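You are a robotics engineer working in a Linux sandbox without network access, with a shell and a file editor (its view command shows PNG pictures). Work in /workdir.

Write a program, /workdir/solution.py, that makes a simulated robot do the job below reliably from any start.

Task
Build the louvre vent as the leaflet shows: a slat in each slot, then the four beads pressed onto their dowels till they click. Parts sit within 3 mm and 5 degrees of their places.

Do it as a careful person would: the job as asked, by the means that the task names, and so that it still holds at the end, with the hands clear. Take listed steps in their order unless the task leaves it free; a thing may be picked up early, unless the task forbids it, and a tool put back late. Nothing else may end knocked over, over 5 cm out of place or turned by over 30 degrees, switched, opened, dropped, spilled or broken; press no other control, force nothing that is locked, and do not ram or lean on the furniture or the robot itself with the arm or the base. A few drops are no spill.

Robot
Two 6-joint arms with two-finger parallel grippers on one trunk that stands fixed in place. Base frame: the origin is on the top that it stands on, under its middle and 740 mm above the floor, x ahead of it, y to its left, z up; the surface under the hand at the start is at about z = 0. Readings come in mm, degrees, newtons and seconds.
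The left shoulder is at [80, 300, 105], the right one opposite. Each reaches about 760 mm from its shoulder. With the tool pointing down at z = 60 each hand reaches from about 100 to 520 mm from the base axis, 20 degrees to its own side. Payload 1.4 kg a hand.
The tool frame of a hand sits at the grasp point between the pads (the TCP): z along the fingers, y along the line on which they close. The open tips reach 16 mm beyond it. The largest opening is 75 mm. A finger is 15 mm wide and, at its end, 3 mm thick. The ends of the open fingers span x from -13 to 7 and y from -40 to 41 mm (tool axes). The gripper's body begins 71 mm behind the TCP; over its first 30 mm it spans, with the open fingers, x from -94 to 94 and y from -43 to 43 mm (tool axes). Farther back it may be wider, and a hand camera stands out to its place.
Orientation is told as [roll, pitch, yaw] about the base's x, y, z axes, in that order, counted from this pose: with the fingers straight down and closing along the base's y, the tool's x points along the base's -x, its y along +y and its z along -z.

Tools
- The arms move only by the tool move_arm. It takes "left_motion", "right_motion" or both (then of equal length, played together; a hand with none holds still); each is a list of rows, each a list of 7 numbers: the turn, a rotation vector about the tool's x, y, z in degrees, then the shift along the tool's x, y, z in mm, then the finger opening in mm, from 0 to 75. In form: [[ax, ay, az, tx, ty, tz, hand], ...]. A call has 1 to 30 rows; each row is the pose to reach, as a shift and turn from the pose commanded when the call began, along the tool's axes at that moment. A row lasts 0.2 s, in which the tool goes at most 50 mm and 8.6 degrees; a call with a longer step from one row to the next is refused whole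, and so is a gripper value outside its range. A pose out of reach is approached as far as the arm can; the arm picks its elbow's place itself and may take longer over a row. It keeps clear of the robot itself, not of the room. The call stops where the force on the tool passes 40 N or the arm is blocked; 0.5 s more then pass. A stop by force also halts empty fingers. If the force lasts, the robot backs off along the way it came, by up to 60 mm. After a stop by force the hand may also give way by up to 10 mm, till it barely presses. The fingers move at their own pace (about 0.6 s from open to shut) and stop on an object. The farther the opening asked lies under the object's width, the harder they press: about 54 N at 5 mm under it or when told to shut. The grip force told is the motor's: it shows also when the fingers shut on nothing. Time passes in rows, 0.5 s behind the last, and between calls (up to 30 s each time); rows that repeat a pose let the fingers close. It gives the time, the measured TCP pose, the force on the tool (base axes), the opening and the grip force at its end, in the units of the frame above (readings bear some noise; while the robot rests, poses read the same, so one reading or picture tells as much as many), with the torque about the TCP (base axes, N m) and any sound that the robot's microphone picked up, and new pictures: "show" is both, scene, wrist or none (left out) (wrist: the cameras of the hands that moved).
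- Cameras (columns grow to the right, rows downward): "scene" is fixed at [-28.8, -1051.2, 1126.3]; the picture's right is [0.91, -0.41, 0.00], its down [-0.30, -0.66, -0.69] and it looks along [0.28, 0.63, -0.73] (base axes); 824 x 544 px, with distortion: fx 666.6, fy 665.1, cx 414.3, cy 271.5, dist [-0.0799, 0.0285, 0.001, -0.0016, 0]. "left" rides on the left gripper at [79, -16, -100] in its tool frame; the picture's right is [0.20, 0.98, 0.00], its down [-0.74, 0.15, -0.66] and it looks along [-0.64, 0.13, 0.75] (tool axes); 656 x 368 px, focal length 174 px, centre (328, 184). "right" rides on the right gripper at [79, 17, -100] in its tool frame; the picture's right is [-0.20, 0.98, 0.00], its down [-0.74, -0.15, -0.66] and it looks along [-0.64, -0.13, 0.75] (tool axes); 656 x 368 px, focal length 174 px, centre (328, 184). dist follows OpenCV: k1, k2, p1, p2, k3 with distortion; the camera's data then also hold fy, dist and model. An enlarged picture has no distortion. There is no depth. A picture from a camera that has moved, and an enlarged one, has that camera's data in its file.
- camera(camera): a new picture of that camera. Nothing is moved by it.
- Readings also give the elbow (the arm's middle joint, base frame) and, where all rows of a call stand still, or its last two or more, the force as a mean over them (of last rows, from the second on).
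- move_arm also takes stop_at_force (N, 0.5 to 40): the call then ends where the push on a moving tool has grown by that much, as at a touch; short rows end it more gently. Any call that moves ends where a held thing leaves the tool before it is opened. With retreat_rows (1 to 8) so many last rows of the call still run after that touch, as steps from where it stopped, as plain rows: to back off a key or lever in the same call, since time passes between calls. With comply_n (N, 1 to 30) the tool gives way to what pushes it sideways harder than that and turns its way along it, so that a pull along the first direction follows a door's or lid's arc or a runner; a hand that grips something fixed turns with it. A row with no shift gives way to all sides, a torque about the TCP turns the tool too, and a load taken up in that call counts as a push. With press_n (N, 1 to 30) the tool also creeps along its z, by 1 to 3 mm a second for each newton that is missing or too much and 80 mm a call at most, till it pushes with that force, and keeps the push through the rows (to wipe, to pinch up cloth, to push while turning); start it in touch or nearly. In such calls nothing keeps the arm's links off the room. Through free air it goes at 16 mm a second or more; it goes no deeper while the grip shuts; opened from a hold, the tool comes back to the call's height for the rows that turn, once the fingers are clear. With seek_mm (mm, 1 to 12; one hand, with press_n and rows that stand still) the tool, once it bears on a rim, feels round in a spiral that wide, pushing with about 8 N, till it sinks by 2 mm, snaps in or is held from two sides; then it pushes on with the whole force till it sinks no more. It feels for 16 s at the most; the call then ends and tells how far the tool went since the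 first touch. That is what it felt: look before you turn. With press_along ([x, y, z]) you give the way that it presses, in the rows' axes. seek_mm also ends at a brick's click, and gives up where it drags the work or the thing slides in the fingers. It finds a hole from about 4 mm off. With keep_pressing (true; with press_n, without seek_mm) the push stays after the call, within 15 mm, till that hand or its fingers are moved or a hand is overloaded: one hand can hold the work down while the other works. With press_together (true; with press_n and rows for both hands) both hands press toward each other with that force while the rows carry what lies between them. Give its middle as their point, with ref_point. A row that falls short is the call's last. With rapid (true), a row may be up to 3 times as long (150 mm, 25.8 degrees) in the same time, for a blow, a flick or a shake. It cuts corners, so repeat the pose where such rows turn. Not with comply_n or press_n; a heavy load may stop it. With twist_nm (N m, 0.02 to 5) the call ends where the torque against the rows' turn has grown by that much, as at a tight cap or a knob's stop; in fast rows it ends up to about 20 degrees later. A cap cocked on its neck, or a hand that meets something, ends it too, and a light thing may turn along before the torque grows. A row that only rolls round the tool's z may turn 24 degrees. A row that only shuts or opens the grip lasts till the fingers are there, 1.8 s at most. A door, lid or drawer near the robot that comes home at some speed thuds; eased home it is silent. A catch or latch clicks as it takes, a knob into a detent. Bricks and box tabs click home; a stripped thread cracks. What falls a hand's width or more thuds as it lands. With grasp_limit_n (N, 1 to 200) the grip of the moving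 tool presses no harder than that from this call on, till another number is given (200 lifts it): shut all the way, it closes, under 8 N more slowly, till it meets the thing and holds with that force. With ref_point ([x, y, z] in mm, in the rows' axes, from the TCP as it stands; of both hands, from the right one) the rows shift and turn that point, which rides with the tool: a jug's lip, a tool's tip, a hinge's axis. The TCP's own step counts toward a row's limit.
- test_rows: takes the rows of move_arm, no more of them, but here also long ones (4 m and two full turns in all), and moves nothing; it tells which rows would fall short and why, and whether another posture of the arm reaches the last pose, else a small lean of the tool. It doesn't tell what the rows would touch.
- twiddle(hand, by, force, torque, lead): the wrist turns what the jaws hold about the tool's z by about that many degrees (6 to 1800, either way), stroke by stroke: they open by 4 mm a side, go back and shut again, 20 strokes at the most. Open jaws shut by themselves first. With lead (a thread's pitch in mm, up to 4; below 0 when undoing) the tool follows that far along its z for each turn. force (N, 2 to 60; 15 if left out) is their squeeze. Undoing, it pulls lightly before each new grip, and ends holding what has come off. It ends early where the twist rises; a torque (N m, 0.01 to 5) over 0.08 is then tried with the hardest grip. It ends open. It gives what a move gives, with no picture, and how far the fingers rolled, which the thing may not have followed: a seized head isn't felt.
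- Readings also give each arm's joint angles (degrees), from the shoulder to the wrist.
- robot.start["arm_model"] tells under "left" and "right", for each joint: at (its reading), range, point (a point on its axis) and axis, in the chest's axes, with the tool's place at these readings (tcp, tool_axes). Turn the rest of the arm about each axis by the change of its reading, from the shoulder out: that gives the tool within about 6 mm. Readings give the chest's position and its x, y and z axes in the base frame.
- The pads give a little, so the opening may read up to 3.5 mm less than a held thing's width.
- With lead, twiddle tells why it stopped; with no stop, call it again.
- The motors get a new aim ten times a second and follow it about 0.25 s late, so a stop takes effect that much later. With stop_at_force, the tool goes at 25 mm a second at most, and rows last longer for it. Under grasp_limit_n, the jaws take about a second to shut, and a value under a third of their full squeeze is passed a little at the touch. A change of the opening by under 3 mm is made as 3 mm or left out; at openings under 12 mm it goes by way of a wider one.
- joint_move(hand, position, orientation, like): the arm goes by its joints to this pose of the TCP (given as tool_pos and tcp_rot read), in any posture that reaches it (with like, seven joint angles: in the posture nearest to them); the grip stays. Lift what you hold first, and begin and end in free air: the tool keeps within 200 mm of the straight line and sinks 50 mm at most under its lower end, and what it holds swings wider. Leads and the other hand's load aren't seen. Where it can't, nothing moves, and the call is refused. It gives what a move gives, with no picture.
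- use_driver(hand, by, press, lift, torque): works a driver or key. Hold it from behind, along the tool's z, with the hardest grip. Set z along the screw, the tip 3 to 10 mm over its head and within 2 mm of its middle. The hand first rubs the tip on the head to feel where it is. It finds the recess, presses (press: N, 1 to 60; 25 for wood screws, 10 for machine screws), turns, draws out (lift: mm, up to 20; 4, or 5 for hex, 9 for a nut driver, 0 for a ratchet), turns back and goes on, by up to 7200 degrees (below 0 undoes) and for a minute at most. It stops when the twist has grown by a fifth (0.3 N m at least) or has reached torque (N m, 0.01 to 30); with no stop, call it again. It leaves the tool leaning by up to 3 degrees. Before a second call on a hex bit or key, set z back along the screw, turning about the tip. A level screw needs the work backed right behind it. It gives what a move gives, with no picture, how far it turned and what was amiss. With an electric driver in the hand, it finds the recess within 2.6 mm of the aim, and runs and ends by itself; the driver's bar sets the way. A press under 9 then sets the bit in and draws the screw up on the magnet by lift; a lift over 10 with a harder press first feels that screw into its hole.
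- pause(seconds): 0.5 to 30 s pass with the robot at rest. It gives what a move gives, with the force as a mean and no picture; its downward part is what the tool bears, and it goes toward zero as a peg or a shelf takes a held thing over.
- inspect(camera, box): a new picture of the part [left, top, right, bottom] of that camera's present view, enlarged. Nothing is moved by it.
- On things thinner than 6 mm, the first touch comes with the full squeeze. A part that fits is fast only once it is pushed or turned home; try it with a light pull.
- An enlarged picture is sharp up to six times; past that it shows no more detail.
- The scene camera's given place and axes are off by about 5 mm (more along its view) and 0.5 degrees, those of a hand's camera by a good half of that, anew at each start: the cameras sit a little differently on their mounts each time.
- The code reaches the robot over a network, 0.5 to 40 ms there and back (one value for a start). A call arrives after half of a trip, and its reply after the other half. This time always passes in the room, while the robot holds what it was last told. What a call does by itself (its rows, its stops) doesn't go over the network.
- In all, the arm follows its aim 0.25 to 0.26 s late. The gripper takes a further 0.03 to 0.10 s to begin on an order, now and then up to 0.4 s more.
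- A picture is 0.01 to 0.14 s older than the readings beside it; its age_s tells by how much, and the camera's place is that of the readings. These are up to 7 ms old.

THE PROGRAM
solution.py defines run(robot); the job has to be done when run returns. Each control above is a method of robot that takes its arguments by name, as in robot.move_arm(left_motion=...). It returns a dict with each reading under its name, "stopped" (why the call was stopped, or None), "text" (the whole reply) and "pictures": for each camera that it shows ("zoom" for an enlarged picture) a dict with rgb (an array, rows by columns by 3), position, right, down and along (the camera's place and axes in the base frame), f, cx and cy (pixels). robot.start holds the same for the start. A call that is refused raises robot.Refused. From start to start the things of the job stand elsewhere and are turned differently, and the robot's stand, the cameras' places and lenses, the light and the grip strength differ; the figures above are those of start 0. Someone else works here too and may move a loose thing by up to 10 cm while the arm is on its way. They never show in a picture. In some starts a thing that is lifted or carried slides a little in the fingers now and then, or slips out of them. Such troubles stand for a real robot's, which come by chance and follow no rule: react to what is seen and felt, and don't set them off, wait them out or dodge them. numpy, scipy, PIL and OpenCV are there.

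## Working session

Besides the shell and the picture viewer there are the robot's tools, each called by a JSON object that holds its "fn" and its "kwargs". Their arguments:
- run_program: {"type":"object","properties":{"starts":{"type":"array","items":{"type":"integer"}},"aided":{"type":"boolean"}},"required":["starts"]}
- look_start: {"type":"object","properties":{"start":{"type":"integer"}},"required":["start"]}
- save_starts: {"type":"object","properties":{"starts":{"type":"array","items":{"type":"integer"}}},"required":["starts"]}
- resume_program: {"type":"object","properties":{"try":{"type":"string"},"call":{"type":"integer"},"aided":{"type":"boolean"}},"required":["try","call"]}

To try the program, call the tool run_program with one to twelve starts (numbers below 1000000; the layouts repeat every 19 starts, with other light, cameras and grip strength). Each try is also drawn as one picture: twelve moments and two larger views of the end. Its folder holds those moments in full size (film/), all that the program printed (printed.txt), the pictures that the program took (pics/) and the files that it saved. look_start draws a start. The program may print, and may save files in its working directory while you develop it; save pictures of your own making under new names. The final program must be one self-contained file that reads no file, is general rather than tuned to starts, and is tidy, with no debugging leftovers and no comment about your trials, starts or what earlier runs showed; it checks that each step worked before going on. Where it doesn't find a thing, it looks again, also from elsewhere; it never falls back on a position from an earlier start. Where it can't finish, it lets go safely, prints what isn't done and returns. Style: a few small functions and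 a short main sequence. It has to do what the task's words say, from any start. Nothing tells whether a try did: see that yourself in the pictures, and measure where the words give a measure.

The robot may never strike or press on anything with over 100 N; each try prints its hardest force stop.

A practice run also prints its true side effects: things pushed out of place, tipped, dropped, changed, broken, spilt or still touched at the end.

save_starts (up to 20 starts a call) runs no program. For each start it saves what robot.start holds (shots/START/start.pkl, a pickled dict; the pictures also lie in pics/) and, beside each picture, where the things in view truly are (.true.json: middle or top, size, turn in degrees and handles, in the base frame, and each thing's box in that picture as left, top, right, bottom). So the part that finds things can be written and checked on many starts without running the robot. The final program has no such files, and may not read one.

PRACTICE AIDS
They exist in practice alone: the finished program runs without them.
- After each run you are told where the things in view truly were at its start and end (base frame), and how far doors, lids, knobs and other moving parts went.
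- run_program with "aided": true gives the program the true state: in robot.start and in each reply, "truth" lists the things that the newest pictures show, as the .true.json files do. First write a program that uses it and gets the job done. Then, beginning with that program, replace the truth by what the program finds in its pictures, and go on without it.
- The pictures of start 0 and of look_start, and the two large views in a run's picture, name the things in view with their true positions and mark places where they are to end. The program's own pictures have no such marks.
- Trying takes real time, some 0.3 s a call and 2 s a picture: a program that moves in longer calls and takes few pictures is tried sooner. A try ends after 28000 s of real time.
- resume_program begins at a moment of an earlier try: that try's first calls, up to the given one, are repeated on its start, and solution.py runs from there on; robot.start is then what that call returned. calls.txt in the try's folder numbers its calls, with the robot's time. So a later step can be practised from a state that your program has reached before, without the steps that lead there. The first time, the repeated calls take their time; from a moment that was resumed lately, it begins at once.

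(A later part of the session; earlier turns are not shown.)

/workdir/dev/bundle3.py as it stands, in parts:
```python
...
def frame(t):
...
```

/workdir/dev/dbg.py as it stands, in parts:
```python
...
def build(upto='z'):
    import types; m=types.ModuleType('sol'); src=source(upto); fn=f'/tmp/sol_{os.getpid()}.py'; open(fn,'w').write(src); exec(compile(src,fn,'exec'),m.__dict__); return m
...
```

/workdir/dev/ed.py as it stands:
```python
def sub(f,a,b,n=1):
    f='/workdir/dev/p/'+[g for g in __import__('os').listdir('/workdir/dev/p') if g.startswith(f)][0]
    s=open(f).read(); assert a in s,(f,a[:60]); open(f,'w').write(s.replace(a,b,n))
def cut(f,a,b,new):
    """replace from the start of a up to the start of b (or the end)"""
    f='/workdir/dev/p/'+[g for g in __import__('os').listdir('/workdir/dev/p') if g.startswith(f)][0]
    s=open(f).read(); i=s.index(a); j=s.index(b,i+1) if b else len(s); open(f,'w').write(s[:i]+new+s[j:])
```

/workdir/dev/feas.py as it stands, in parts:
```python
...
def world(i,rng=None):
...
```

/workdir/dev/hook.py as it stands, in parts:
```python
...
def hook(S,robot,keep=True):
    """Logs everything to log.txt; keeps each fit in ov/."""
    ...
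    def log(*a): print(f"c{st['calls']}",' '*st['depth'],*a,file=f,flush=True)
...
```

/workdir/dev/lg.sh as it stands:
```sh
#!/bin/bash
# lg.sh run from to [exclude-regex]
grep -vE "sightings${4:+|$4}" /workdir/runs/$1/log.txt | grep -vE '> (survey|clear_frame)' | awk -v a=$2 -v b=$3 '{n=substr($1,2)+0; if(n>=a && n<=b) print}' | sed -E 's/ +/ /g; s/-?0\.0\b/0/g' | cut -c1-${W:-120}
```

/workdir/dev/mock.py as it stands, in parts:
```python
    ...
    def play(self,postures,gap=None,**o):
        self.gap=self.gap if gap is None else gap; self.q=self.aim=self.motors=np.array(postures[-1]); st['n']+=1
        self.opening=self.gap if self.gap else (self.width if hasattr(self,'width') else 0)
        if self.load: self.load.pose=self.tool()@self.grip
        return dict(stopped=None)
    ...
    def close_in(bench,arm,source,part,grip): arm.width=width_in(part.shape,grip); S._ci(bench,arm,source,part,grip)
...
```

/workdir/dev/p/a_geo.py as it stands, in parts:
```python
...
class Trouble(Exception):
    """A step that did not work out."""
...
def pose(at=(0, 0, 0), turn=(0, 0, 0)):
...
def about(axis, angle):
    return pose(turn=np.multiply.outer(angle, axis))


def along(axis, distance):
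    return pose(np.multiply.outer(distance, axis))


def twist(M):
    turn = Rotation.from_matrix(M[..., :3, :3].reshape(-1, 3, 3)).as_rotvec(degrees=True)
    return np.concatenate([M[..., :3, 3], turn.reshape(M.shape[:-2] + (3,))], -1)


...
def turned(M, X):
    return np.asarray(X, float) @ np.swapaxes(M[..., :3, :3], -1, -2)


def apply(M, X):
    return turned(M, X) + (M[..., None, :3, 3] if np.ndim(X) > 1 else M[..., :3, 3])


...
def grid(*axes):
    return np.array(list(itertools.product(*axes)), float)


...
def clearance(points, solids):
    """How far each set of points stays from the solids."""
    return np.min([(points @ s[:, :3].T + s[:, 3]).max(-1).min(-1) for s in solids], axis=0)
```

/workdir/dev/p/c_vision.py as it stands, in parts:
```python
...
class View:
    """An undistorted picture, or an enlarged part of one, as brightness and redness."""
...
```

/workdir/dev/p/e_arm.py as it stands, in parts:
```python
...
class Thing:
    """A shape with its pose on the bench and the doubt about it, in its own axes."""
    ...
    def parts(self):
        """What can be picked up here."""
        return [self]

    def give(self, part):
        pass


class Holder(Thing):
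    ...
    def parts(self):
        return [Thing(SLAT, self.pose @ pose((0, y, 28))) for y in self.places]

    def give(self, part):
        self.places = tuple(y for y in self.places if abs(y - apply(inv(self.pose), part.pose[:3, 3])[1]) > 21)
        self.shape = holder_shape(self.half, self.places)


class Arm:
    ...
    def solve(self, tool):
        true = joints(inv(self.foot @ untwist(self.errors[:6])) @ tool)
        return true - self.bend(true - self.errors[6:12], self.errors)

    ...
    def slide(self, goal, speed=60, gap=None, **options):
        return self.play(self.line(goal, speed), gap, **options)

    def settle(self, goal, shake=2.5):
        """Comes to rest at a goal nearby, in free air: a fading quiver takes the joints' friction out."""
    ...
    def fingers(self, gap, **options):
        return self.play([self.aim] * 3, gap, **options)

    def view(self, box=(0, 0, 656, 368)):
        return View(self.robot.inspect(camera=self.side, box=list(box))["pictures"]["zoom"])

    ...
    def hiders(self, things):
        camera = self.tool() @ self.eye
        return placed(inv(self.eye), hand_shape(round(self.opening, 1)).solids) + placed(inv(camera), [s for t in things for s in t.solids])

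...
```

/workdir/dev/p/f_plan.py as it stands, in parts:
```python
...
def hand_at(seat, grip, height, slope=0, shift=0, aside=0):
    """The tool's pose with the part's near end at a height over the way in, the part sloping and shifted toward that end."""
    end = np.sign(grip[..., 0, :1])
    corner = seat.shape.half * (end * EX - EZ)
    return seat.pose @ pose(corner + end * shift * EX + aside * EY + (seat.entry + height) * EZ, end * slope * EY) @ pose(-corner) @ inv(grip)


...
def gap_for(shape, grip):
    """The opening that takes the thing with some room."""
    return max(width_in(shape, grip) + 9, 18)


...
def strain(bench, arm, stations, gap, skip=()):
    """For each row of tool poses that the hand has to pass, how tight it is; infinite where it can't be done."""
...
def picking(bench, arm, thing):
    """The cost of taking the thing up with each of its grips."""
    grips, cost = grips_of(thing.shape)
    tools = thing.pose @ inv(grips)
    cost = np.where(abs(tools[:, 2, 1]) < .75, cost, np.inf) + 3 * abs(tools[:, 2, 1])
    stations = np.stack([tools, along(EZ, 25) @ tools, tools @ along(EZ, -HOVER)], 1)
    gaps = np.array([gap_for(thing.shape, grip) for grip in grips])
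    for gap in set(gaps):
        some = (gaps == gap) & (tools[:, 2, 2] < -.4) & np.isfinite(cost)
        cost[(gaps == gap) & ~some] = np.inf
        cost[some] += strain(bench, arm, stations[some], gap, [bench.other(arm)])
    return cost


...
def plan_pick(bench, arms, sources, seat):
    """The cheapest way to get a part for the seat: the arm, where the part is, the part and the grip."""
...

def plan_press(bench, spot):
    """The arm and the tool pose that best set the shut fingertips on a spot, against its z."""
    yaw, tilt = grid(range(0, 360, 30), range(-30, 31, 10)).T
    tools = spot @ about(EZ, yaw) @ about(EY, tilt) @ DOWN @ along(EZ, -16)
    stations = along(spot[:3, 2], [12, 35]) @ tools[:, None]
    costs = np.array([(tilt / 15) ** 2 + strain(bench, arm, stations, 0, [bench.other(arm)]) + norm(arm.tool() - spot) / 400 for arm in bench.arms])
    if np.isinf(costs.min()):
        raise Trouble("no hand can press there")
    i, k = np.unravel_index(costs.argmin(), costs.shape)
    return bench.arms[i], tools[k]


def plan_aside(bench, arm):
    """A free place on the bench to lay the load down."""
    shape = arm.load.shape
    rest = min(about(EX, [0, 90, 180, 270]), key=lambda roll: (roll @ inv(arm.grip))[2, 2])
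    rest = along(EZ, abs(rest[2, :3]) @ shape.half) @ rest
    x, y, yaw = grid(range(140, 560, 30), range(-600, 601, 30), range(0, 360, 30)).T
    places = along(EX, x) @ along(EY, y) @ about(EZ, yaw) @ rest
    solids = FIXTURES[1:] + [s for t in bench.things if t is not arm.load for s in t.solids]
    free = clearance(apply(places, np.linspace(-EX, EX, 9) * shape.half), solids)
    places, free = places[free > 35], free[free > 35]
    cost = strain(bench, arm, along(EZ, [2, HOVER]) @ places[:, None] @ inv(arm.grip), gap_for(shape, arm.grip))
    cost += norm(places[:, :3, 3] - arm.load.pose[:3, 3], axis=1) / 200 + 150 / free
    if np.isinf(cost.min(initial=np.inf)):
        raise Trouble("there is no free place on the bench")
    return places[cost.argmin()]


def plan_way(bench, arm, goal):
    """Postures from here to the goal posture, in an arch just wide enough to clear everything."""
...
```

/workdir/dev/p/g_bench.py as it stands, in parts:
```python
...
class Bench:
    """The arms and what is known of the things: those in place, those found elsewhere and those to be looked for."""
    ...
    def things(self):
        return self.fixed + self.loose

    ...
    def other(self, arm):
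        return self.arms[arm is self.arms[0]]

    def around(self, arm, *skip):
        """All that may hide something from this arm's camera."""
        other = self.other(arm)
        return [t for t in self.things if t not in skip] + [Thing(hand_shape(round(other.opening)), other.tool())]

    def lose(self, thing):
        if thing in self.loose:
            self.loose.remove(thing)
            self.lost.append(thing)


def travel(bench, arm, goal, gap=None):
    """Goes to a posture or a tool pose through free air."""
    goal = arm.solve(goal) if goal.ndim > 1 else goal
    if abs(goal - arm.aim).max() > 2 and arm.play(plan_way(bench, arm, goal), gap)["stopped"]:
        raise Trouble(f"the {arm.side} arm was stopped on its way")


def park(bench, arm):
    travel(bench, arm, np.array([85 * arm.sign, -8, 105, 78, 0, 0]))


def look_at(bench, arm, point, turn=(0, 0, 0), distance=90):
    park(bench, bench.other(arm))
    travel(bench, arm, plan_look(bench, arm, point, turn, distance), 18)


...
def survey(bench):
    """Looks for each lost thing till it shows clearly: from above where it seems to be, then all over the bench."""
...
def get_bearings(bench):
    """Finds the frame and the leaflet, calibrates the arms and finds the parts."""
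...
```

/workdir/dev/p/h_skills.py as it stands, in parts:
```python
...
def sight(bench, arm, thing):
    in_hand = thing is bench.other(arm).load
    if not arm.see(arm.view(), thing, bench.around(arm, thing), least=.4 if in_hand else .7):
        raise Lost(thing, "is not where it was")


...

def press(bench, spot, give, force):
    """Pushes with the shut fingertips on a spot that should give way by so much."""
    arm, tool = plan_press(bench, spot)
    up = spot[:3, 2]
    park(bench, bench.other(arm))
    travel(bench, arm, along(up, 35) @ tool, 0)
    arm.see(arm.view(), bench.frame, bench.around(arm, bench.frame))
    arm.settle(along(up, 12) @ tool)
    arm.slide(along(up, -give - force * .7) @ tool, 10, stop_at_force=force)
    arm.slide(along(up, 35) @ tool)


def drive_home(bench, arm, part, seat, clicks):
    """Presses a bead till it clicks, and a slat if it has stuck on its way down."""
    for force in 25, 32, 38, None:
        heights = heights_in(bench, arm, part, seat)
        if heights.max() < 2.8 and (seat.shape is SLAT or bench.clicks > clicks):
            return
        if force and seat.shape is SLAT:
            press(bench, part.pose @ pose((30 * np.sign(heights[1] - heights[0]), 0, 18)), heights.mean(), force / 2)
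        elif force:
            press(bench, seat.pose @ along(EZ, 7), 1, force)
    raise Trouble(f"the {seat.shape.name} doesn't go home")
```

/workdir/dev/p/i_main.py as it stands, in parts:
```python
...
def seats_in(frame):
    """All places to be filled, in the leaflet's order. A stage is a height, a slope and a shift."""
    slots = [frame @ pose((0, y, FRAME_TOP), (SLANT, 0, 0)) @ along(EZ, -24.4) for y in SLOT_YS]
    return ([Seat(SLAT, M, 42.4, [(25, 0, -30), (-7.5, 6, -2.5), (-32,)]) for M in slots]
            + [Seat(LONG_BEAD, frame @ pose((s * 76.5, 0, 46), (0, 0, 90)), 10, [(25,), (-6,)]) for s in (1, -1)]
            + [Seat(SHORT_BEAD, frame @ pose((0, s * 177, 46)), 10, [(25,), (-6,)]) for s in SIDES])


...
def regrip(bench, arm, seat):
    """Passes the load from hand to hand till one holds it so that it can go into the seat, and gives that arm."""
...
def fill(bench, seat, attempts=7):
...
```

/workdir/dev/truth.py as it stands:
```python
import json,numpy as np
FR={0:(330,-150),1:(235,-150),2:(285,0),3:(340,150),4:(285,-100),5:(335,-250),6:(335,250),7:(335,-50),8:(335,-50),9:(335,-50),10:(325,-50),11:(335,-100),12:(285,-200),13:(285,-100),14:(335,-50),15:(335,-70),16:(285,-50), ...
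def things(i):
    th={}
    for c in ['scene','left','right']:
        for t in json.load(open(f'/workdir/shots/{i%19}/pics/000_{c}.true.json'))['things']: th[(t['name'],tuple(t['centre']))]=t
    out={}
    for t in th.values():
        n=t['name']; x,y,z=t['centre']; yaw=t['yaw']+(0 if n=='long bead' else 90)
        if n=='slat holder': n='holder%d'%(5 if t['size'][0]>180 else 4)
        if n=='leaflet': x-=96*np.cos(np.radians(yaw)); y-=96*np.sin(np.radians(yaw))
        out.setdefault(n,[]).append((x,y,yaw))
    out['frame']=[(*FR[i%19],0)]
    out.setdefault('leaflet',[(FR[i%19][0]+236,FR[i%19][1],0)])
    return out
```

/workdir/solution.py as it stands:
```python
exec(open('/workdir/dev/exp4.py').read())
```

```bash
cd /workdir/runs; cat */printed.txt | grep -E "Trying|Stopped|FAIL" | sed -E 's/^c[0-9]+ //' | cut -c1-70 | sort | uniq -c | sort -rn; cd ../dev; cat > t16.py <<'E'
from feas import *
R=[]
for i in range(19):
    th=truth.things(i)
    for n in ('long bead','short bead','holder4','holder5'):
        for x,y,yaw in th.get(n,[]):
            f=np.array([60,300*np.sign(y)]); d=np.array([x,y])-f; a=(yaw-np.degrees(np.arctan2(d[1],d[0]))+90)%180-90
            R.append((n,round(norm(d)),round(abs(a)),x,y))
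for n in ('long bead','short bead','holder4','holder5'): print(n,sorted([(r,a) for m,r,a,*_ in R if m==n])[-14:], min(r[1] for r in R if r[0]==n))
A=np.array([r[3:] for r in R]); print(A.min(0),A.max(0))
E
python3 t16.py
```

```text
     29 Trying again: the slat didn't go in
     12 Trying again: no long bead can be reached
      8 Trying again: no slat can be reached
      5 Trying again: the short bead didn't go in
      5 Trying again: no short bead can be reached
      5 Trying again: no hand gets a fit grip on the slat
      2 Trying again: the holder couldn't be gripped
      2 Stopped, as there is no place to look from. Not done: slat 1, slat 2, 
      2 Stopped, as no long bead can be reached. Not done: long bead 2, short 
      1 Trying again: the slat slipped out of the fingers
      1 Trying again: the slat is not where it was
      1 Trying again: the slat is not in its seat
      1 Trying again: the slat doesn't show in the hand
      1 Trying again: the slat doesn't go home
      1 Trying again: the short bead is not where it was
      1 Trying again: the right hand doesn't get there
      1 Trying again: the long bead didn't go in
      1 Trying again: out of reach
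      1 Stopped, as the slat didn't go in. Not done: slat 6, slat 7, slat 8, s
      1 Stopped, as the slat didn't go in. Not done: slat 5, slat 6, slat 7, s
      1 Stopped, as the slat didn't go in. Not done: slat 1, slat 2, slat 3, s
      1 Stopped, as no slat can be reached. Not done: slat 8, slat 9, long bea
      1 Stopped, as no short bead can be reached. Not done: short bead 2
      1 Stopped, as no hand gets a fit grip on the slat. Not done: slat 1, sla
long bead [(496, 72), (500, 56), (500, 58), (506, 58), (508, 67), (514, 54), (514, 67), (515, 59), (526, 63), (534, 60), (535, 62), (535, 62), (536, 62), (536, 62)] 306
short bead [(460, 21), (472, 29), (488, 9), (494, 64), (496, 12), (499, 53), (504, 63), (506, 32), (518, 8), (520, 13), (524, 9), (536, 20), (540, 54), (545, 62)] 175
holder4 [(204, 23), (204, 43), (208, 21), (210, 16), (211, 22), (228, 80), (237, 28), (248, 51), (257, 13), (259, 7), (272, 36), (310, 34), (313, 89), (332, 46)] 160
holder5 [(195, 27), (199, 36), (200, 2), (202, 24), (203, 4), (221, 22), (223, 81), (227, 20), (232, 13), (243, 48), (277, 15), (298, 16), (312, 12), (365, 39)] 131
[ 140. -597.] [605. 599.]
```

```bash
cd /workdir/runs; grep -E "slipped|couldn't be|not where|not in its seat|doesn't show" */printed.txt; f=$(grep -l slipped */printed.txt | head -1); r=$(dirname $f); n=$(grep slipped $f | head -1 | sed -E 's/^c([0-9]+).*/\1/'); cd ../dev; ./lg.sh $r $((n-30)) $((n+25)) 'see frame'
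```

```text
020_start3/printed.txt:c165 Trying again: the slat slipped out of the fingers
021_start11/printed.txt:c147 Trying again: the slat doesn't show in the hand
021_start11/printed.txt:c182 Trying again: the holder couldn't be gripped
021_start11/printed.txt:c732 Trying again: the holder couldn't be gripped
021_start14/printed.txt:c364 Trying again: the slat is not in its seat
021_start5/printed.txt:c360 Trying again: the slat is not where it was
022_start32/printed.txt:c625 Trying again: the short bead is not where it was
c137 L489 p50 see slat 0.88 0 0.1 6.7 2.0 -1.0 -0.2
c137 = misfit [[0.3,0.3],[0.9,0.5],[7.7,9.7]]
c137 > press [381, 6, 42, 37, -1, -1] 8.71 16.00 t328
c143 STOP stopped in row 12 (right hand): the force on the tool changed by as much as was asked; the commanded pose now 
c146 L492 p52 see slat 0.87 0.1 0.2 7.2 2.0 -0.5 -0.1
c146 = misfit [[0.3,0.3],[0.9,0.8],[8.6,9.7]]
c146 > press [381, 6, 42, 37, -1, -1] 9.16 19.00 t340
c152 STOP stopped in row 12 (right hand): the force on the tool changed by as much as was asked; the commanded pose now 
c155 L495 p54 see slat 0.84 0.1 0.2 7.3 1.9 -0.4 -0.1
c155 = misfit [[0.2,0.2],[0.9,0.7],[8.9,9.7]]
c155 !! TROUBLE drive_home the slat doesn't go home
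c155 PRINT Trying again: the slat doesn't go home
c155 > take seat slat@[351, 23, 20] t352
c155 = plan_pick right holder@[263, -210, 0] slat@[267, -273, 28] [0, 0, 21, 0, 180, 0]
c157 L496 p55 see holder 0.88 0.1 -2.8 -1.0 -0.5 0.2 -0.2
c157 = plan_pick right holder@[263, -211, 0] slat@[262, -190, 28] [0, 0, 21, 0, 180, 0]
c160 L497 p56 see holder 0.93 0.6 1.3 0.2 0.1 -0.1 0
c165 STOP stopped in row 5 (right hand): the held thing left the tool; the commanded pose is now the measured one
c165 !! TROUBLE take the slat slipped out of the fingers
c165 PRINT Trying again: the slat slipped out of the fingers
c165 > overview t363
c168 > overview 280 -120 t368
c172 > overview 280 120 t375
c177 > overview [433.6,-84.3] t386
c182 > overview 480 120 t395
c188 > overview [427.2,387.0] t407
```

```bash
cd /workdir/runs/020_start3; sed -n 158,168p calls.txt | cut -c1-200; ls film pics | head -30; cd ../../dev; K=1 python3 show.py 020_start3 p56 p57 p58 p59; ./lg.sh 020_start3 188 300 'see frame|misfit' | head -40
```

```text
158 449.8 s move_arm
159 450.7 s move_arm
160 450.8 s inspect
161 454.1 s move_arm
162 455.5 s move_arm
163 457.4 s move_arm
164 458.8 s move_arm
165 460.3 s move_arm
166 466.8 s move_arm
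167 467.8 s move_arm
168 467.8 s inspect
film:
00_0s.png
01_31s.png
02_63s.png
03_94s.png
04_123s.png
05_163s.png
06_197s.png
07_279s.png
08_367s.png
09_454s.png
10_576s.png
11_690s.png

pics:
000_left.json
000_left.png
000_right.json
000_right.png
000_scene.json
000_scene.png
004_zoom.json
004_zoom.png
008_zoom.json
008_zoom.png
009_zoom.json
009_zoom.png
013_zoom.json
013_zoom.png
020_zoom.json
c188 > overview [427.2,387.0] t407
c191 > overview 280 -420 t412
c195 > overview 280 420 t420
c199 > overview 480 -400 t429
c203 > overview 250 -620 t438
c206 > overview 250 620 t444
c210 > take seat slat@[351, 23, 20] t452
c210 = plan_pick right holder@[263, -211, 0] slat@[267, -274, 28] [-15, 0, 21, 0, 180, 0]
c213 L594 p78 see holder 0.88 -0.7 -0.9 -0.7 -0.2 0.2 -0.1
c213 = plan_pick right holder@[263, -211, 0] slat@[267, -274, 28] [0, 0, 21, 0, 180, 0]
c216 L595 p79 see holder 0.89 -0.1 0.2 -0.5 -0.1 0.1 0
c222 L596 p80 see_load slat 0.89 -0.8 0.2 0 0.7 0.3 0
c222 > offer right seat slat@[351, 23, 20] t467
c224 L597 p81 see_load slat 0.54 -0.3 0.1 0 0.2 0 0
c224 L598 p81 see_load slat 0.76 1.8 0 -0.1 -0.2 -7.5 0.1
c224 L599 p81 see_load slat 0.85 -0.5 -0.2 -5.4 -0.5 -3.5 0.1
c224 > slot_in right seat slat@[351, 23, 20] t470
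c240 STOP stopped in row 7 (right hand): the force on the tool changed by as much as was asked; the commanded pose now l
c241 L604 p85 see_load slat 0.67 0 -0.1 0 0 0 0.1
c241 L605 p85 see_load slat 0.78 -0.3 -0.1 0.1 0 1.3 0
c242 !! TROUBLE offer the slat didn't go in
c242 PRINT Trying again: the slat didn't go in
c242 > offer right seat slat@[351, 23, 20] t487
c244 L607 p86 see_load slat 0.72 0.1 0.6 -0.2 0.5 -0.2 -0.3
c244 L608 p86 see_load slat 0.65 2.4 0 -0.3 -0.1 -7.3 0
c244 L609 p86 see_load slat 0.71 -12.3 0.4 -3.4 0.5 -0.6 -0.2
c244 > slot_in right seat slat@[351, 23, 20] t490
c257 !! TROUBLE offer the slat didn't go in
c257 PRINT Trying again: the slat didn't go in
c257 > offer right seat slat@[351, 23, 20] t500
c259 L617 p93 see_load slat 0.77 -0.1 -0.2 -0.1 -0.6 0 0
c259 L618 p93 see_load slat 0.87 1.8 -0.4 -0.1 -0.7 -4.1 0.2
c259 > slot_in right seat slat@[351, 23, 20] t502
c272 !! TROUBLE offer the slat didn't go in
c272 PRINT Trying again: the slat didn't go in
c272 > offer right seat slat@[351, 23, 20] t512
c274 L626 p100 see_load slat 0.74 0 -0.2 -0.1 -0.6 -0.1 0
c274 L627 p100 see_load slat 0.87 2.0 -0.3 -0.2 -0.6 -4.6 0.2
c274 > slot_in right seat slat@[351, 23, 20] t515
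c287 !! TROUBLE offer the slat didn't go in
```

View /workdir/v/a.png

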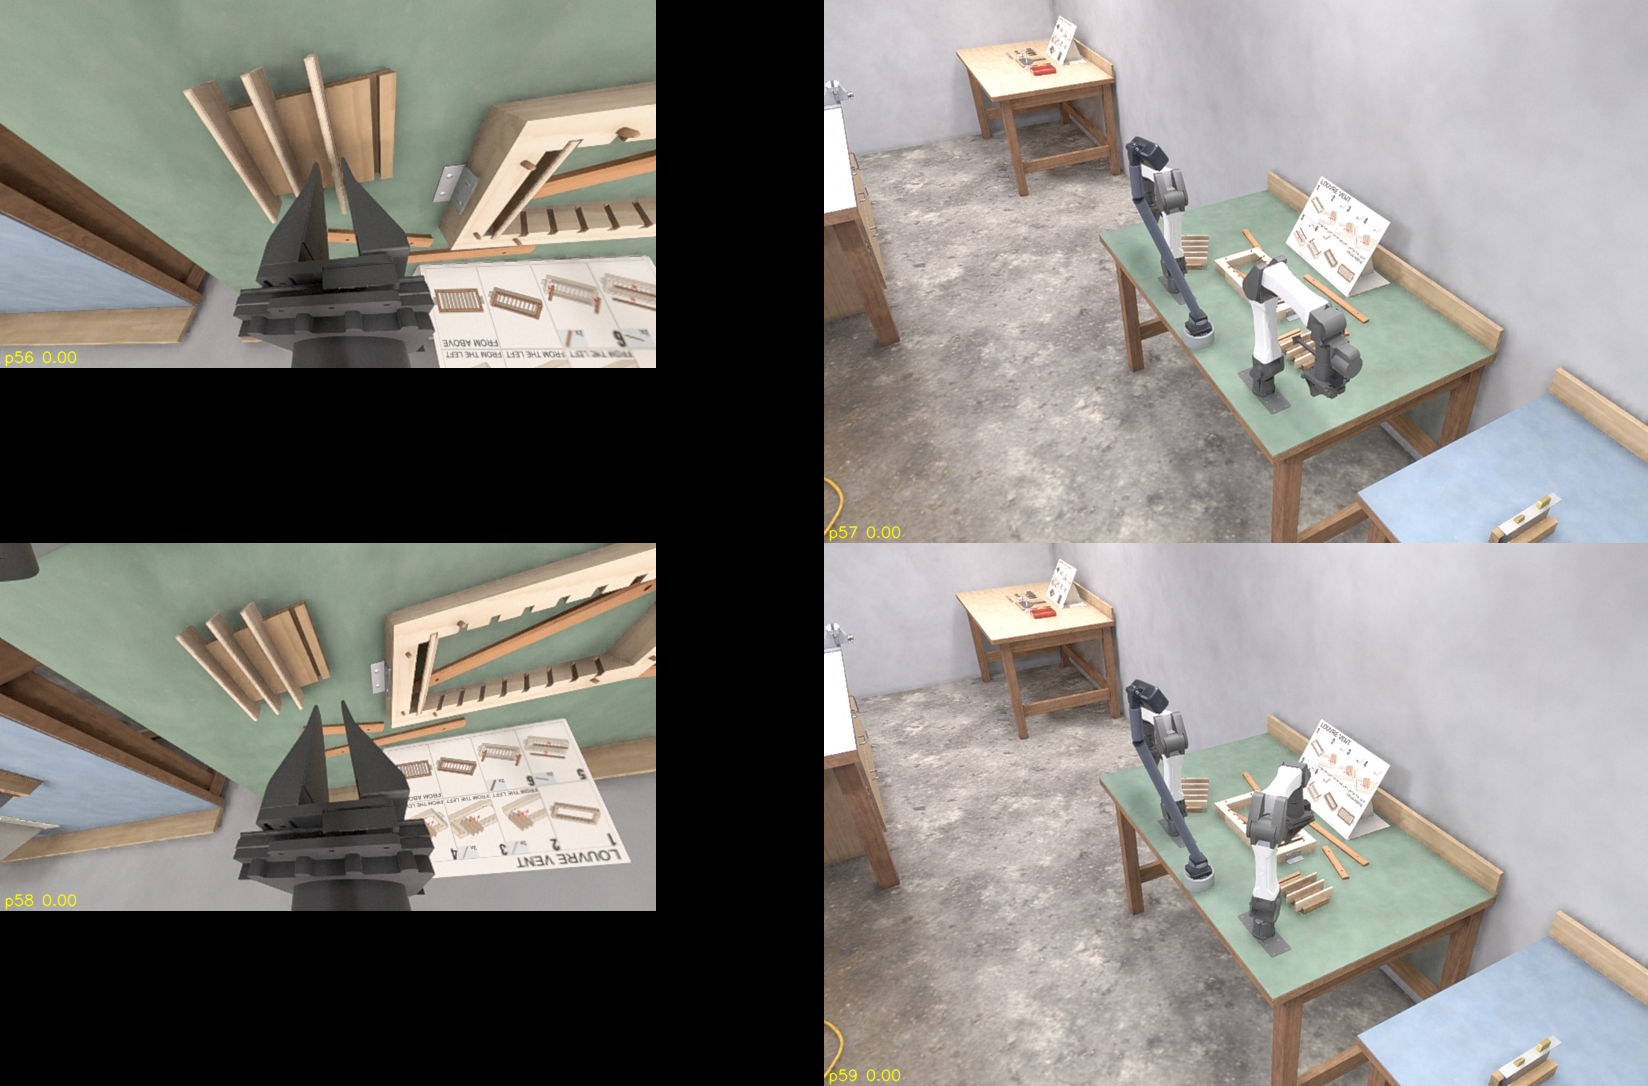

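```bash
cd /workdir/dev; cat slips.py; for r in 020 021 022; do python3 slips.py $r .6 | cut -c1-220; done; python3 -c "import cv2; print(cv2.__version__, hasattr(cv2,'createLineSegmentDetector'))"; cat /workdir/shots/3/pics/000_scene.true.json | head -c 900
```

```text
import sys,re,glob,collections
for d in sorted(glob.glob(f'/workdir/runs/{sys.argv[1]}*')):
    P=collections.OrderedDict(); ctx=''; last=None
    for l in open(d+'/log.txt'):
        m=re.search(r'> (\w+)',l)
        if m: ctx=m[1]
        m=re.match(r'c(\d+) +L(\d+) p(\d+) see_load ([a-z ]+) (\S+) (.*)',l)
        if m: P.setdefault(m[3],[]).append((m[1],m[2],ctx,m[4],float(m[5]),[float(v) for v in m[6].split()]))
    for p,f in P.items():
        s=[e[4] for e in f]; k=max(range(len(s)),key=lambda i:s[i]-(0,.1,.15)[i]*(1.7 if f[0][2]=='slot_in' else 1))
        if k or s[0]<float(sys.argv[2]): print(d[-7:],'c'+f[0][0],'L'+f[k][1],f[0][2],f[0][3],s,k,[f[k][5][i] for i in (0,2,4)])
_start1 c157 L232 offer slat [0.61, 0.8, 0.82] 1 [1.4, -0.0, -5.5]
_start1 c174 L239 slot_in slat [0.64, 0.83] 1 [-1.0, 0.0, 4.7]
_start1 c201 L251 offer slat [0.6, 0.59, 0.85] 2 [-0.1, -4.2, -1.3]
_start1 c239 L267 offer slat [0.65, 0.71, 0.83] 2 [-1.4, -2.8, -0.0]
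_start1 c441 L337 take slat [0.75, 0.88] 1 [-0.8, -0.0, 2.0]
_start1 c500 L357 take long bead [0.57, 0.63, 0.92] 2 [-1.3, -11.7, 4.8]
_start1 c582 L405 take short bead [0.32, 0.48, 0.93] 2 [-0.1, -10.0, -10.1]
start10 c209 L165 offer slat [0.61, 0.61, 0.8] 2 [2.9, -2.7, 0.4]
start10 c321 L204 hand_over slat [0.69, 0.7, 0.87] 2 [2.1, 1.2, -0.8]
start10 c435 L245 hand_over slat [0.7, 0.8, 0.87] 2 [1.3, -0.6, -0.2]
start10 c565 L306 take short bead [0.38, 0.5, 0.93] 2 [-4.1, -5.3, 0.9]
start10 c620 L338 peg_on short bead [0.34, 0.87] 1 [-0.1, 0.6, 4.8]
_start3 c107 L477 offer slat [0.63, 0.63, 0.79] 2 [0.0, -3.3, -0.2]
_start3 c224 L599 offer slat [0.54, 0.76, 0.85] 2 [-0.5, -5.4, -3.5]
_start3 c274 L627 offer slat [0.74, 0.87] 1 [2.0, -0.2, -4.6]
_start5 c66 L128 hand_over slat [0.47, 0.6, 0.65] 1 [1.3, -0.1, 5.3]
_start5 c100 L139 hand_over slat [0.56, 0.64, 0.82] 2 [1.6, -1.2, -1.3]
_start5 c235 L182 hand_over slat [0.53, 0.56, 0.81] 2 [2.5, 0.4, -1.3]
_start5 c306 L209 hand_over slat [0.65, 0.78, 0.85] 2 [1.4, 5.3, -0.2]
_start5 c325 L217 hand_over slat [0.56, 0.67, 0.81] 2 [-1.5, -6.3, -1.2]
_start5 c343 L226 hand_over slat [0.68, 0.66, 0.85] 2 [1.5, -1.8, 1.4]
_start7 c549 L283 peg_on short bead [0.45, 0.89] 1 [-0.2, 0.1, 4.5]
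_start8 c61 L115 offer slat [0.55, 0.59, 0.81] 2 [0.2, -3.5, -1.1]
_start8 c78 L121 slot_in slat [0.51, 0.78, 0.85] 1 [-1.2, -0.0, 4.6]
_start8 c95 L131 offer slat [0.67, 0.69, 0.84] 2 [0.0, -4.2, -1.2]
_start8 c112 L137 slot_in slat [0.6, 0.82] 1 [-1.3, 0.1, 4.5]
_start8 c163 L161 offer slat [0.43, 0.77, 0.85] 2 [-1.4, -3.7, -1.2]
_start8 c180 L167 slot_in slat [0.5, 0.79, 0.86] 1 [-1.2, 0.2, 4.4]
_start8 c307 L210 take slat [0.77, 0.88] 1 [-0.7, -0.1, 1.1]
_start8 c324 L216 hand_over slat [0.71, 0.83, 0.89] 2 [1.5, -0.1, -1.2]
_start8 c417 L252 take slat [0.7, 0.82, 0.85] 1 [-0.7, -0.1, 2.3]
start11 c88 L521 offer slat [0.68, 0.71, 0.85] 2 [-1.9, -3.0, 0.1]
start11 c123 L532 take slat [0.58, 0.62, 0.72] 0 [-0.1, -0.1, 0.0]
start11 c125 L537 offer slat [0.57, 0.73, 0.8] 2 [-1.1, 0.6, -1.5]
start11 c146 L544 slot_in slat [0.39, 0.41, 0.44] 0 [-0.0, -0.0, 0.0]
start11 c166 L552 slot_in slat [0.42, 0.42, 0.44] 0 [-0.0, -0.0, 0.0]
start11 c261 L887 hand_over slat [0.5, 0.52, 0.58] 0 [-0.1, -0.1, -0.0]
start11 c263 L892 hand_over slat [0.49, 0.53, 0.74] 2 [0.7, 3.4, 3.8]
start11 c281 L900 offer slat [0.49, 0.49, 0.75] 2 [0.0, -7.4, -0.2]
start11 c298 L906 slot_in slat [0.63, 0.83] 1 [-2.0, 0.1, 5.9]
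start11 c301 L909 offer slat [0.41, 0.81, 0.82] 1 [2.2, -0.0, -6.1]
start11 c364 L934 offer slat [0.38, 0.58, 0.86] 2 [3.2, -6.2, -2.0]
start11 c381 L941 slot_in slat [0.53, 0.72, 0.81] 2 [-0.9, 3.4, 3.7]
start11 c427 L959 offer slat [0.38, 0.6, 0.86] 2 [2.7, -6.1, -1.7]
start11 c444 L965 slot_in slat [0.58, 0.79, 0.87] 1 [-2.0, -0.2, 6.4]
start11 c483 L981 offer slat [0.58, 0.57, 0.84] 2 [-0.1, -6.6, -1.2]
start11 c500 L988 slot_in slat [0.44, 0.76, 0.85] 2 [4.4, 2.9, 4.1]
start11 c503 L991 offer slat [0.54, 0.82, 0.82] 1 [2.2, 0.0, -6.7]
start11 c520 L998 slot_in slat [0.44, 0.77, 0.85] 1 [-2.1, -0.0, 6.4]
start11 c523 L1002 offer slat [0.53, 0.84, 0.83] 1 [2.1, 0.0, -6.5]
start11 c540 L1009 slot_in slat [0.45, 0.77, 0.85] 1 [-2.1, -0.0, 6.5]
start11 c543 L1013 offer slat [0.54, 0.84, 0.83] 1 [2.1, 0.0, -6.4]
start11 c560 L1020 slot_in slat [0.43, 0.77, 0.85] 1 [-2.2, -0.0, 6.6]
start11 c563 L1024 offer slat [0.54, 0.85, 0.82] 1 [2.2, 0.1, -6.5]
start11 c580 L1031 slot_in slat [0.42, 0.77, 0.85] 1 [-2.2, -0.0, 6.6]
start11 c583 L1035 offer slat [0.57, 0.83, 0.83] 1 [2.3, 0.1, -6.6]
start11 c600 L1042 slot_in slat [0.42, 0.77, 0.85] 1 [-2.2, -0.0, 6.4]
start11 c635 L1054 hand_over slat [0.7, 0.8, 0.85] 1 [0.8, -0.2, 1.5]
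start11 c638 L1058 offer slat [0.53, 0.55, 0.79] 2 [0.2, -7.3, 0.4]
start11 c657 L1065 slot_in slat [0.46, 0.75, 0.81] 1 [-2.1, -0.0, 6.6]
start11 c660 L1069 offer slat [0.6, 0.8, 0.79] 1 [2.2, 0.1, -6.4]
start11 c677 L1076 slot_in slat [0.46, 0.76, 0.84] 1 [-2.1, -0.1, 6.4]
start11 c680 L1080 offer slat [0.59, 0.85, 0.82] 1 [2.2, 0.1, -6.4]
start11 c697 L1088 slot_in slat [0.37, 0.51, 0.86] 2 [-2.9, 5.6, 17.2]
start11 c925 L2020 hand_over slat [0.71, 0.83, 0.89] 2 [-1.0, 3.2, 0.6]
start11 c994 L2045 offer long bead [0.47, 0.48, 0.67] 2 [-2.5, 2.9, 1.1]
start11 c997 L2049 peg_on long bead [0.49, 0.52, 0.83] 2 [2.8, -2.1, -1.5]
start12 c351 L209 take slat [0.71, 0.81, 0.88] 2 [-1.3, 1.1, 0.5]
start12 c454 L254 take long bead [0.76, 0.9] 1 [-1.2, -0.6, 1.0]
start13 c114 L336 offer slat [0.56, 0.73, 0.83] 2 [0.1, -4.6, -1.7]
start13 c148 L351 offer slat [0.55, 0.58, 0.84] 2 [-0.0, -4.5, -1.7]
start13 c165 L357 slot_in slat [0.57, 0.78, 0.83] 1 [-1.7, 0.1, 5.9]
start13 c182 L367 offer slat [0.62, 0.63, 0.82] 2 [-0.3, -4.7, -0.5]
start13 c237 L386 offer slat [0.61, 0.61, 0.86] 2 [0.4, -5.5, -1.4]
start13 c256 L393 slot_in slat [0.52, 0.73, 0.71] 1 [-2.0, 0.1, 6.6]
start13 c259 L397 offer slat [0.5, 0.86] 1 [2.1, -0.1, -6.9]
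start13 c278 L404 slot_in slat [0.55, 0.73, 0.76] 1 [-2.4, 0.1, 7.7]
start13 c281 L408 offer slat [0.5, 0.86] 1 [2.5, -0.1, -7.9]
start13 c298 L414 slot_in slat [0.54, 0.74, 0.78] 1 [-2.4, 0.1, 7.5]
start13 c301 L418 offer slat [0.52, 0.86] 1 [2.4, -0.1, -7.2]
start13 c318 L424 slot_in slat [0.52, 0.73, 0.77] 1 [-2.6, 0.1, 7.8]
start13 c321 L428 offer slat [0.54, 0.88] 1 [2.6, -0.1, -8.1]
start13 c338 L434 slot_in slat [0.5, 0.73, 0.77] 1 [-2.7, 0.1, 8.0]
start13 c341 L438 offer slat [0.53, 0.86] 1 [2.7, -0.0, -7.9]
start13 c358 L444 slot_in slat [0.52, 0.73, 0.79] 1 [-2.6, 0.1, 7.8]
start13 c361 L448 offer slat [0.48, 0.85] 1 [2.7, -0.1, -7.9]
start13 c380 L455 slot_in slat [0.55, 0.74, 0.77] 1 [-2.6, 0.1, 7.7]
start14 c165 L412 hand_over slat [0.63, 0.78, 0.83] 1 [-0.9, -1.0, -3.8]
start14 c168 L416 offer slat [0.54, 0.55, 0.85] 2 [-0.0, -5.0, -2.5]
start14 c213 L433 take slat [0.65, 0.7, 0.89] 2 [1.5, 1.0, -0.1]
start14 c234 L440 offer slat [0.54, 0.56, 0.83] 2 [0.4, -4.2, -1.4]
start14 c289 L461 offer slat [0.35, 0.61, 0.78] 2 [4.1, -2.8, -1.8]
start14 c343 L477 offer slat [0.55, 0.55, 0.64] 0 [0.0, -0.1, 0.0]
start14 c360 L486 slot_in slat [0.28, 0.61, 0.77] 2 [1.5, -6.4, -3.3]
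start14 c491 L582 slot_in slat [0.59, 0.72, 0.73] 0 [-0.0, 0.1, 0.1]
start14 c515 L596 slot_in slat [0.3, 0.72, 0.68] 1 [-4.1, 0.1, 18.2]
start14 c539 L608 slot_in slat [0.43, 0.81, 0.84] 1 [-2.1, 0.2, 9.5]
start14 c565 L622 slot_in slat [0.64, 0.87] 1 [-1.1, 0.2, 2.9]
start14 c591 L633 slot_in slat [0.42, 0.82] 1 [-2.6, 0.4, 10.5]
_start3 c432 L758 offer long bead [0.47, 0.55, 0.56] 0 [-0.3, -0.1, -0.0]
_start3 c449 L773 peg_on long bead [0.52, 0.56, 0.61] 0 [-0.1, -0.1, 0.1]
_start3 c533 L807 offer short bead [0.53, 0.53, 0.54] 0 [-0.0, -0.1, 0.0]
_start3 c589 L842 offer short bead [0.42, 0.42, 0.48] 0 [0.2, -0.1, 0.4]
_start3 c601 L858 peg_on short bead [0.59, 0.6, 0.6] 0 [-0.0, 0.1, 0.1]
_start3 c614 L866 peg_on short bead [0.48, 0.47, 0.47] 0 [0.0, -0.1, 0.0]
_start4 c273 L317 hand_over slat [0.62, 0.66, 0.84] 2 [1.8, -0.2, -1.2]
_start5 c264 L220 offer slat [0.57, 0.59, 0.66] 0 [0.1, 0.0, -0.0]
_start5 c315 L240 hand_over slat [0.72, 0.82, 0.88] 2 [-2.0, 0.2, -3.0]
_start5 c376 L265 hand_over slat [0.69, 0.72, 0.89] 2 [-3.2, 1.7, -0.8]
_start9 c219 L399 hand_over slat [0.57, 0.58, 0.58] 0 [0.1, 0.1, -0.0]
_start9 c328 L434 hand_over slat [0.59, 0.59, 0.62] 0 [0.1, 0.0, -0.0]
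_start9 c343 L441 hand_over slat [0.71, 0.78, 0.87] 2 [1.7, -1.0, 0.2]
_start9 c399 L462 hand_over slat [0.73, 0.84, 0.88] 1 [-1.4, 0.1, -3.3]
_start9 c584 L536 take short bead [0.64, 0.64, 0.93] 2 [-3.7, 0.6, 0.3]
_start9 c630 L555 offer short bead [0.51, 0.51, 0.54] 0 [0.3, 0.0, 0.3]
start23 c457 L962 hand_over slat [0.56, 0.85, 0.86] 1 [2.0, -0.2, -2.4]
start23 c498 L976 take slat [0.46, 0.8, 0.91] 2 [2.2, -10.5, -6.9]
start23 c515 L980 hand_over slat [0.58, 0.63, 0.69] 0 [0.7, -0.1, 0.0]
start23 c640 L1031 offer short bead [0.59, 0.6, 0.6] 0 [1.6, -0.1, 0.5]
start23 c702 L1068 peg_on short bead [0.53, 0.51, 0.52] 0 [0.1, 0.1, -0.1]
start24 c233 L214 take slat [0.69, 0.82, 0.83] 1 [0.5, -0.6, 2.7]
start33 c426 L421 offer slat [0.26, 0.71, 0.76] 1 [0.7, 3.8, -13.9]
start33 c594 L470 take slat [0.79, 0.91] 1 [0.9, 0.6, 2.6]
start33 c837 L562 offer short bead [0.58, 0.58, 0.59] 0 [0.1, -0.1, 0.0]
start34 c663 L665 offer short bead [0.54, 0.5, 0.55] 0 [0.5, -0.3, 0.5]
start35 c445 L321 take slat [0.76, 0.87] 1 [-0.2, 0.8, 1.1]
start35 c613 L383 offer short bead [0.57, 0.57, 0.56] 0 [-0.0, -0.1, 0.2]
start35 c652 L407 offer short bead [0.48, 0.47, 0.52] 0 [-0.5, -0.2, -0.1]
4.12.0 True
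{"time_s": 0.0, "things": [{"name": "louvre slat", "centre": [241.0, 549.0, 28.0], "size": [6.0, 145.0, 36.0], "yaw": -119.0, "tilt": 0, "foot_top_z": [10.0, 46.0], "box": [347, 233, 386, 241]}, {"name": "louvre slat", "centre": [220.0, 512.0, 28.0], "size": [6.0, 145.0, 36.0], "yaw": -119.0, "tilt": 0, "foot_top_z": [10.0, 46.0], "box": [346, 239, 385, 247]}, {"name": "louvre slat", "centre": [199.0, 475.0, 28.0], "size": [6.0, 145.0, 36.0], "yaw": -119.0, "tilt": 0, "foot_top_z": [10.0, 46.0], "box": [345, 245, 385, 253]}, {"name": "louvre slat", "centre": [179.0, 439.0, 28.0], "size": [6.0, 145.0, 36.0], "yaw": -119.0, "tilt": 0, "foot_top_z": [10.0, 46.0], "box": [369, 251, 384, 259]}, {"name": "louvre slat", "centre": [158.0, 402.0, 28.0], "size": [6.0, 145.0, 36.0], "yaw": -119.0, "tilt": 0, "foot_top_z": [10.0, 46.0], "box": [369, 256, 384, 266]}, {"name": "louvre slat", "centre":
```

```bash
cd /workdir/dev; cp -r p p_022; cat > /tmp/e.py <<'E'
from ed import *
sub('f',"tools @ along(EZ, -HOVER)], 1)\n    gaps","tools @ along(EZ, -30)], 1)\n    gaps")
cut('f',"def plan_press","def plan_aside",'''def plan_press(bench, spots, shift=(0, 0, 0)):
    """The arm and the tool pose that best set the shut fingertips on one of the spots, against its z, and then shift them."""
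    yaw, tilt = np.tile(grid(range(0, 360, 30), range(-40, 41, 10)).T, len(spots))
    spots = np.repeat(spots, len(yaw) // len(spots), 0)
    tools = spots @ about(EZ, yaw) @ about(EY, tilt) @ DOWN @ along(EZ, -16)
    stations = np.stack([along(spots[0, :3, 2], 12), along(spots[0, :3, 2], 35), pose(shift)]) @ tools[:, None]
    costs = np.array([(tilt / 15) ** 2 + strain(bench, arm, stations, 0, [bench.other(arm)]) + norm(arm.tool() - spots[0]) / 400
                      for arm in bench.arms])
    if np.isinf(costs.min()):
        raise Trouble("no hand can press there")
    i, k = np.unravel_index(costs.argmin(), costs.shape)
    return bench.arms[i], tools[k]


def plan_drag(bench, part):
    """A free way over the bench that takes a part to where it is easier to grip."""
    solids = FIXTURES[1:] + [s for t in bench.things if t is not part for s in t.solids]

    def cost(shift):
        moved = Thing(part.shape, pose(shift) @ part.pose)
        free = clearance(apply(along(shift, [0, .3, .6, 1]) @ part.pose, part.shape.edges["at"][::3]), solids)
        if free.min() < min(free[0] - 1, 10):
            return np.inf
        return min(min(picking(bench, arm, moved).min(), 15) + norm((moved.pose - arm.foot)[:3, 3]) / 50 for arm in bench.arms)
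    return min((turned(about(EZ, yaw), length * EX) for yaw, length in grid(range(0, 360, 30), (35, 70))), key=cost)


''')
cut('h',"def press","def drive_home",'''def press(bench, spots, give, force, shift=np.zeros(3)):
    """Pushes with the shut fingertips on one of the spots, which should give way by so much, and draws it along by a shift."""
    arm, tool = plan_press(bench, spots, shift)
    up = spots[0][:3, 2]
    park(bench, bench.other(arm))
    travel(bench, arm, along(up, 35) @ tool, 0)
    arm.see(arm.view(), bench.frame, bench.around(arm, bench.frame))
    arm.settle(along(up, 12) @ tool)
    arm.slide(along(up, -give - force * .7) @ tool, 10, stop_at_force=force)
    if shift.any():
        arm.slide(pose(shift - 3 * up) @ tool, 30)
    arm.slide(along(up, 35) @ arm.tool())


def drag(bench, part):
    """Draws a part that can't be gripped where it lies to a better place, under the fingertips."""
    shift, top = plan_drag(bench, part), abs(part.pose[2, :3]) @ part.shape.half
    spots = pose(apply(part.pose, np.outer((0, -.4, .4, -.8, .8), part.shape.half * EX)) + top * EZ)
    press(bench, spots, 0, 8, shift)
    part.pose = pose(shift) @ part.pose
    bench.lose(part)


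''')
sub('h',"press(bench, part.pose @ pose((30 * np.sign(heights[1] - heights[0]), 0, 18)), ","press(bench, [part.pose @ pose((30 * np.sign(heights[1] - heights[0]), 0, 18))], ")
sub('h',"press(bench, seat.pose @ along(EZ, 7), 1, force)","press(bench, [seat.pose @ along(EZ, 7)], 1, force)")
E
python3 /tmp/e.py 2>&1 || PYTHONPATH=. python3 /tmp/e.py
cat > exp6.py <<'E'
import os; os.environ['OMP_NUM_THREADS']='1'
import sys; sys.path.insert(0,'/workdir/dev')
from hook import *
cv2.setNumThreads(1)
S=build()
def run(robot):
    R,st=hook(S,robot,keep=False); S.print=lambda *a:S.log('PRINT',*a)
    b=S.Bench(R); S.get_bearings(b); rng=np.random.default_rng(int(abs(robot.start['left_tool_pos'][0])*10)); seats=S.seats_in(b.frame.pose); N=[0]
    def snap(tag,part):
        c=part.pose[:3,3].copy(); arm=b.arms[int(c[1]<0)]; out=dict(tag=tag,shape=part.shape.name,last=part.pose,views=[],truth={})
        for turn in (0,0,0),(0,0,70*arm.sign),(0,0,-70*arm.sign):
            try: S.look_at(b,arm,(c[0],c[1],20),turn,120)
            except S.Trouble: continue
            r=R.inspect(camera=arm.side,box=[0,0,656,368]); p=r['pictures']['zoom']; v=S.View(p); arm.see(v,b.frame,b.around(arm,b.frame),.6)
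            out['views'].append(({k:(cv2.imencode('.png',x)[1] if k=='rgb' else x) for k,x in p.items()},arm.tool()@arm.eye,arm.hiders([])))
            T=r['truth']; T=T['things'] if isinstance(T,dict) else T
            for t in T: out['truth'][t['name'],tuple(t['centre'])]=t
        out['things']=[(t.shape.name,t.shape.edges,t.shape.solids,t.pose) for t in b.things]
        pickle.dump(out,open(f'drop{N[0]}.pkl','wb')); N[0]+=1
    def tp(c):
        T=st['last']['truth']; T=T['things'] if isinstance(T,dict) else T
        return [(t['centre'],t['yaw']) for t in T if 'bead' in t['name'] and np.linalg.norm(np.array(t['centre'][:2])-c[:2])<110]
    far=max([t for t in b.loose if 'bead' in t.shape.name],key=lambda t:min(np.linalg.norm((t.pose-a.foot)[:3,3]) for a in b.arms))
    try:
        c=far.pose[:3,3].copy(); print('drag',far.shape.name,S.twist(far.pose).round()); S.drag(b,far); print(' meant',S.twist(far.pose).round()); S.survey(b); print(' found',S.twist(far.pose).round(),far in b.loose)
    except S.Trouble as e: print('drag failed',e)
    k=0
    for n,mode in enumerate(['seat','lift','seat','way','lift','over','seat','way','lift','way','over']):
        seat=seats[k] if n<9 else seats[9 if n==9 else 11]
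        try:
            if mode=='seat': S.fill(b,seat,2); k+=1; continue
            arm,source,part,grip=S.plan_pick(b,b.arms,[t for t in b.loose if any(p.shape is seat.shape for p in t.parts())],seat)
            S.park(b,b.other(arm)); S.travel(b,arm,part.pose@S.inv(grip)@S.along(S.EZ,-50),S.gap_for(part.shape,grip)); h=S.inv(source.pose)@part.pose; S.sight(b,arm,source); part.pose=source.pose@h
            S.close_in(b,arm,source,part,grip)
            if part is not source: source.give(part); b.loose.append(part)
            arm.slide(S.along(S.EZ,rng.uniform(18,50) if mode=='lift' else 50)@arm.tool())
            if mode=='way':
                goal=arm.solve(S.pose((*(seat.pose[:2,3]*.6+part.pose[:2,3]*.4),110),(0,0,rng.uniform(-30,30)))@S.DOWN); W=S.plan_way(b,arm,goal.clip(S.LIMITS[0]+3,S.LIMITS[1]-3)); arm.play(W[:int(len(W)*rng.uniform(.3,1))+1])
            if mode=='over':
                arm=S.regrip(b,arm,seat); S.travel(b,arm,S.hand_at(seat,arm.grip,*seat.stages[0]))
            arm.load=None; arm.fingers(arm.opening+6); b.loose.remove(part); arm.slide(S.along(S.EZ,30)@arm.tool()); snap(mode,part)
        except S.Trouble as e:
            print(n,mode,e)
            for a in b.arms:
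                if a.load:
                    if a.load in b.loose: b.loose.remove(a.load)
                    a.load=None; a.fingers(40)
    print(st['calls'],round(time.time()-st['t0']))
E
python3 -c "
from dbg import *; build()"; echo "exec(open('/workdir/dev/exp6.py').read())" > ../solution.py; python3 mock.py 5 2>&1 | cut -c1-300
```

```text
Traceback (most recent call last):
  File "/tmp/e.py", line 1, in <module>
    from ed import *
ModuleNotFoundError: No module named 'ed'
Traceback (most recent call last):
  File "/workdir/dev/mock.py", line 39, in <module>
    k,st=dry(b); c=collections.Counter(st['cost'])
         ~~~^^^
  File "/workdir/dev/mock.py", line 24, in dry
    for k,seat in enumerate(seats_in(b.frame.pose)): fill(b,seat)
                                                     ~~~~^^^^^^^^
  File "/tmp/sol_6421.py", line 1232, in fill
    return fit(bench, seat)
  File "/tmp/sol_6421.py", line 1223, in fit
    drive_home(bench, arm, part, seat, clicks)
    ~~~~~~~~~~^^^^^^^^^^^^^^^^^^^^^^^^^^^^^^^^
  File "/workdir/dev/mock.py", line 18, in drive
    if seat.shape is not SLAT: press(bench,seat.pose@along(EZ,7),1,25)
                               ~~~~~^^^^^^^^^^^^^^^^^^^^^^^^^^^^^^^^^^
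  File "/tmp/sol_6421.py", line 1147, in press
    arm, tool = plan_press(bench, spots, shift)
                ~~~~~~~~~~^^^^^^^^^^^^^^^^^^^^^
  File "/tmp/sol_6421.py", line 779, in plan_press
    stations = np.stack([along(spots[0, :3, 2], 12), along(spots[0, :3, 2], 35), pose(shift)]) @ tools[:, None]
                               ~~~~~^^^^^^^^^^
IndexError: too many indices for array: array is 2-dimensional, but 3 were indexed
```

```bash
cd /workdir/dev; sed -i 's/press(bench,seat.pose@along(EZ,7),1,25)/press(bench,[seat.pose@along(EZ,7)],1,25)/' mock.py; python3 mock.py 5 2>&1 | cut -c1-300; cat > t17.py <<'E'
from feas import *
rng=np.random.default_rng(0)
b=world(13,rng); t=[t for t in b.loose if t.shape is SHORT_BEAD and t.pose[1,3]>0][0]
for x,y,yaw in (630,206,40),(640,260,90),(650,300,60),(600,150,100),(680,300,0):
    t.pose=pose((x,y,6),(0,0,yaw)); t0=time.time(); c=min(picking(b,a,t).min() for a in b.arms); sh=plan_drag(b,t)
    spots = pose(apply(t.pose, np.outer((0, -.4, .4, -.8, .8), t.shape.half * EX)) + 6 * EZ)
    try: a,tool=plan_press(b,spots,sh); r=twist(tool).round()
    except Trouble as e: r=e
    t.pose=pose(sh)@t.pose; print(c,sh,r,min(picking(b,a,t).min() for a in b.arms),time.time()-t0)
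E
python3 t17.py
```

```text
5 13 ho 3 25s {('r', -20, -2): 1, ('r', -10, -1): 4, ('r', 0, 0): 4} {} 
5.031115569258234 [-70.   0.   0.] [570. 160.  27.   0. 160.   0.] 1.4793835661206378 0.4991011619567871
inf [-70.   0.   0.] [632. 331.  26.   0. 150.   0.] inf 0.17175531387329102
inf [-70.   0.   0.] [624. 269.  26.   0. 150.   0.] 1.9803211249157542 0.44255709648132324
2.3568839639611867 [-60.62  35.     0.  ] [582. 220.  27.   0. 160.   0.] 1.5441792514025217 0.6012234687805176
2.6724099747908916 [-70.   0.   0.] [ 606.  295.   27. -146.  -84.  -26.] 1.6309460054713596 0.45429396629333496
```

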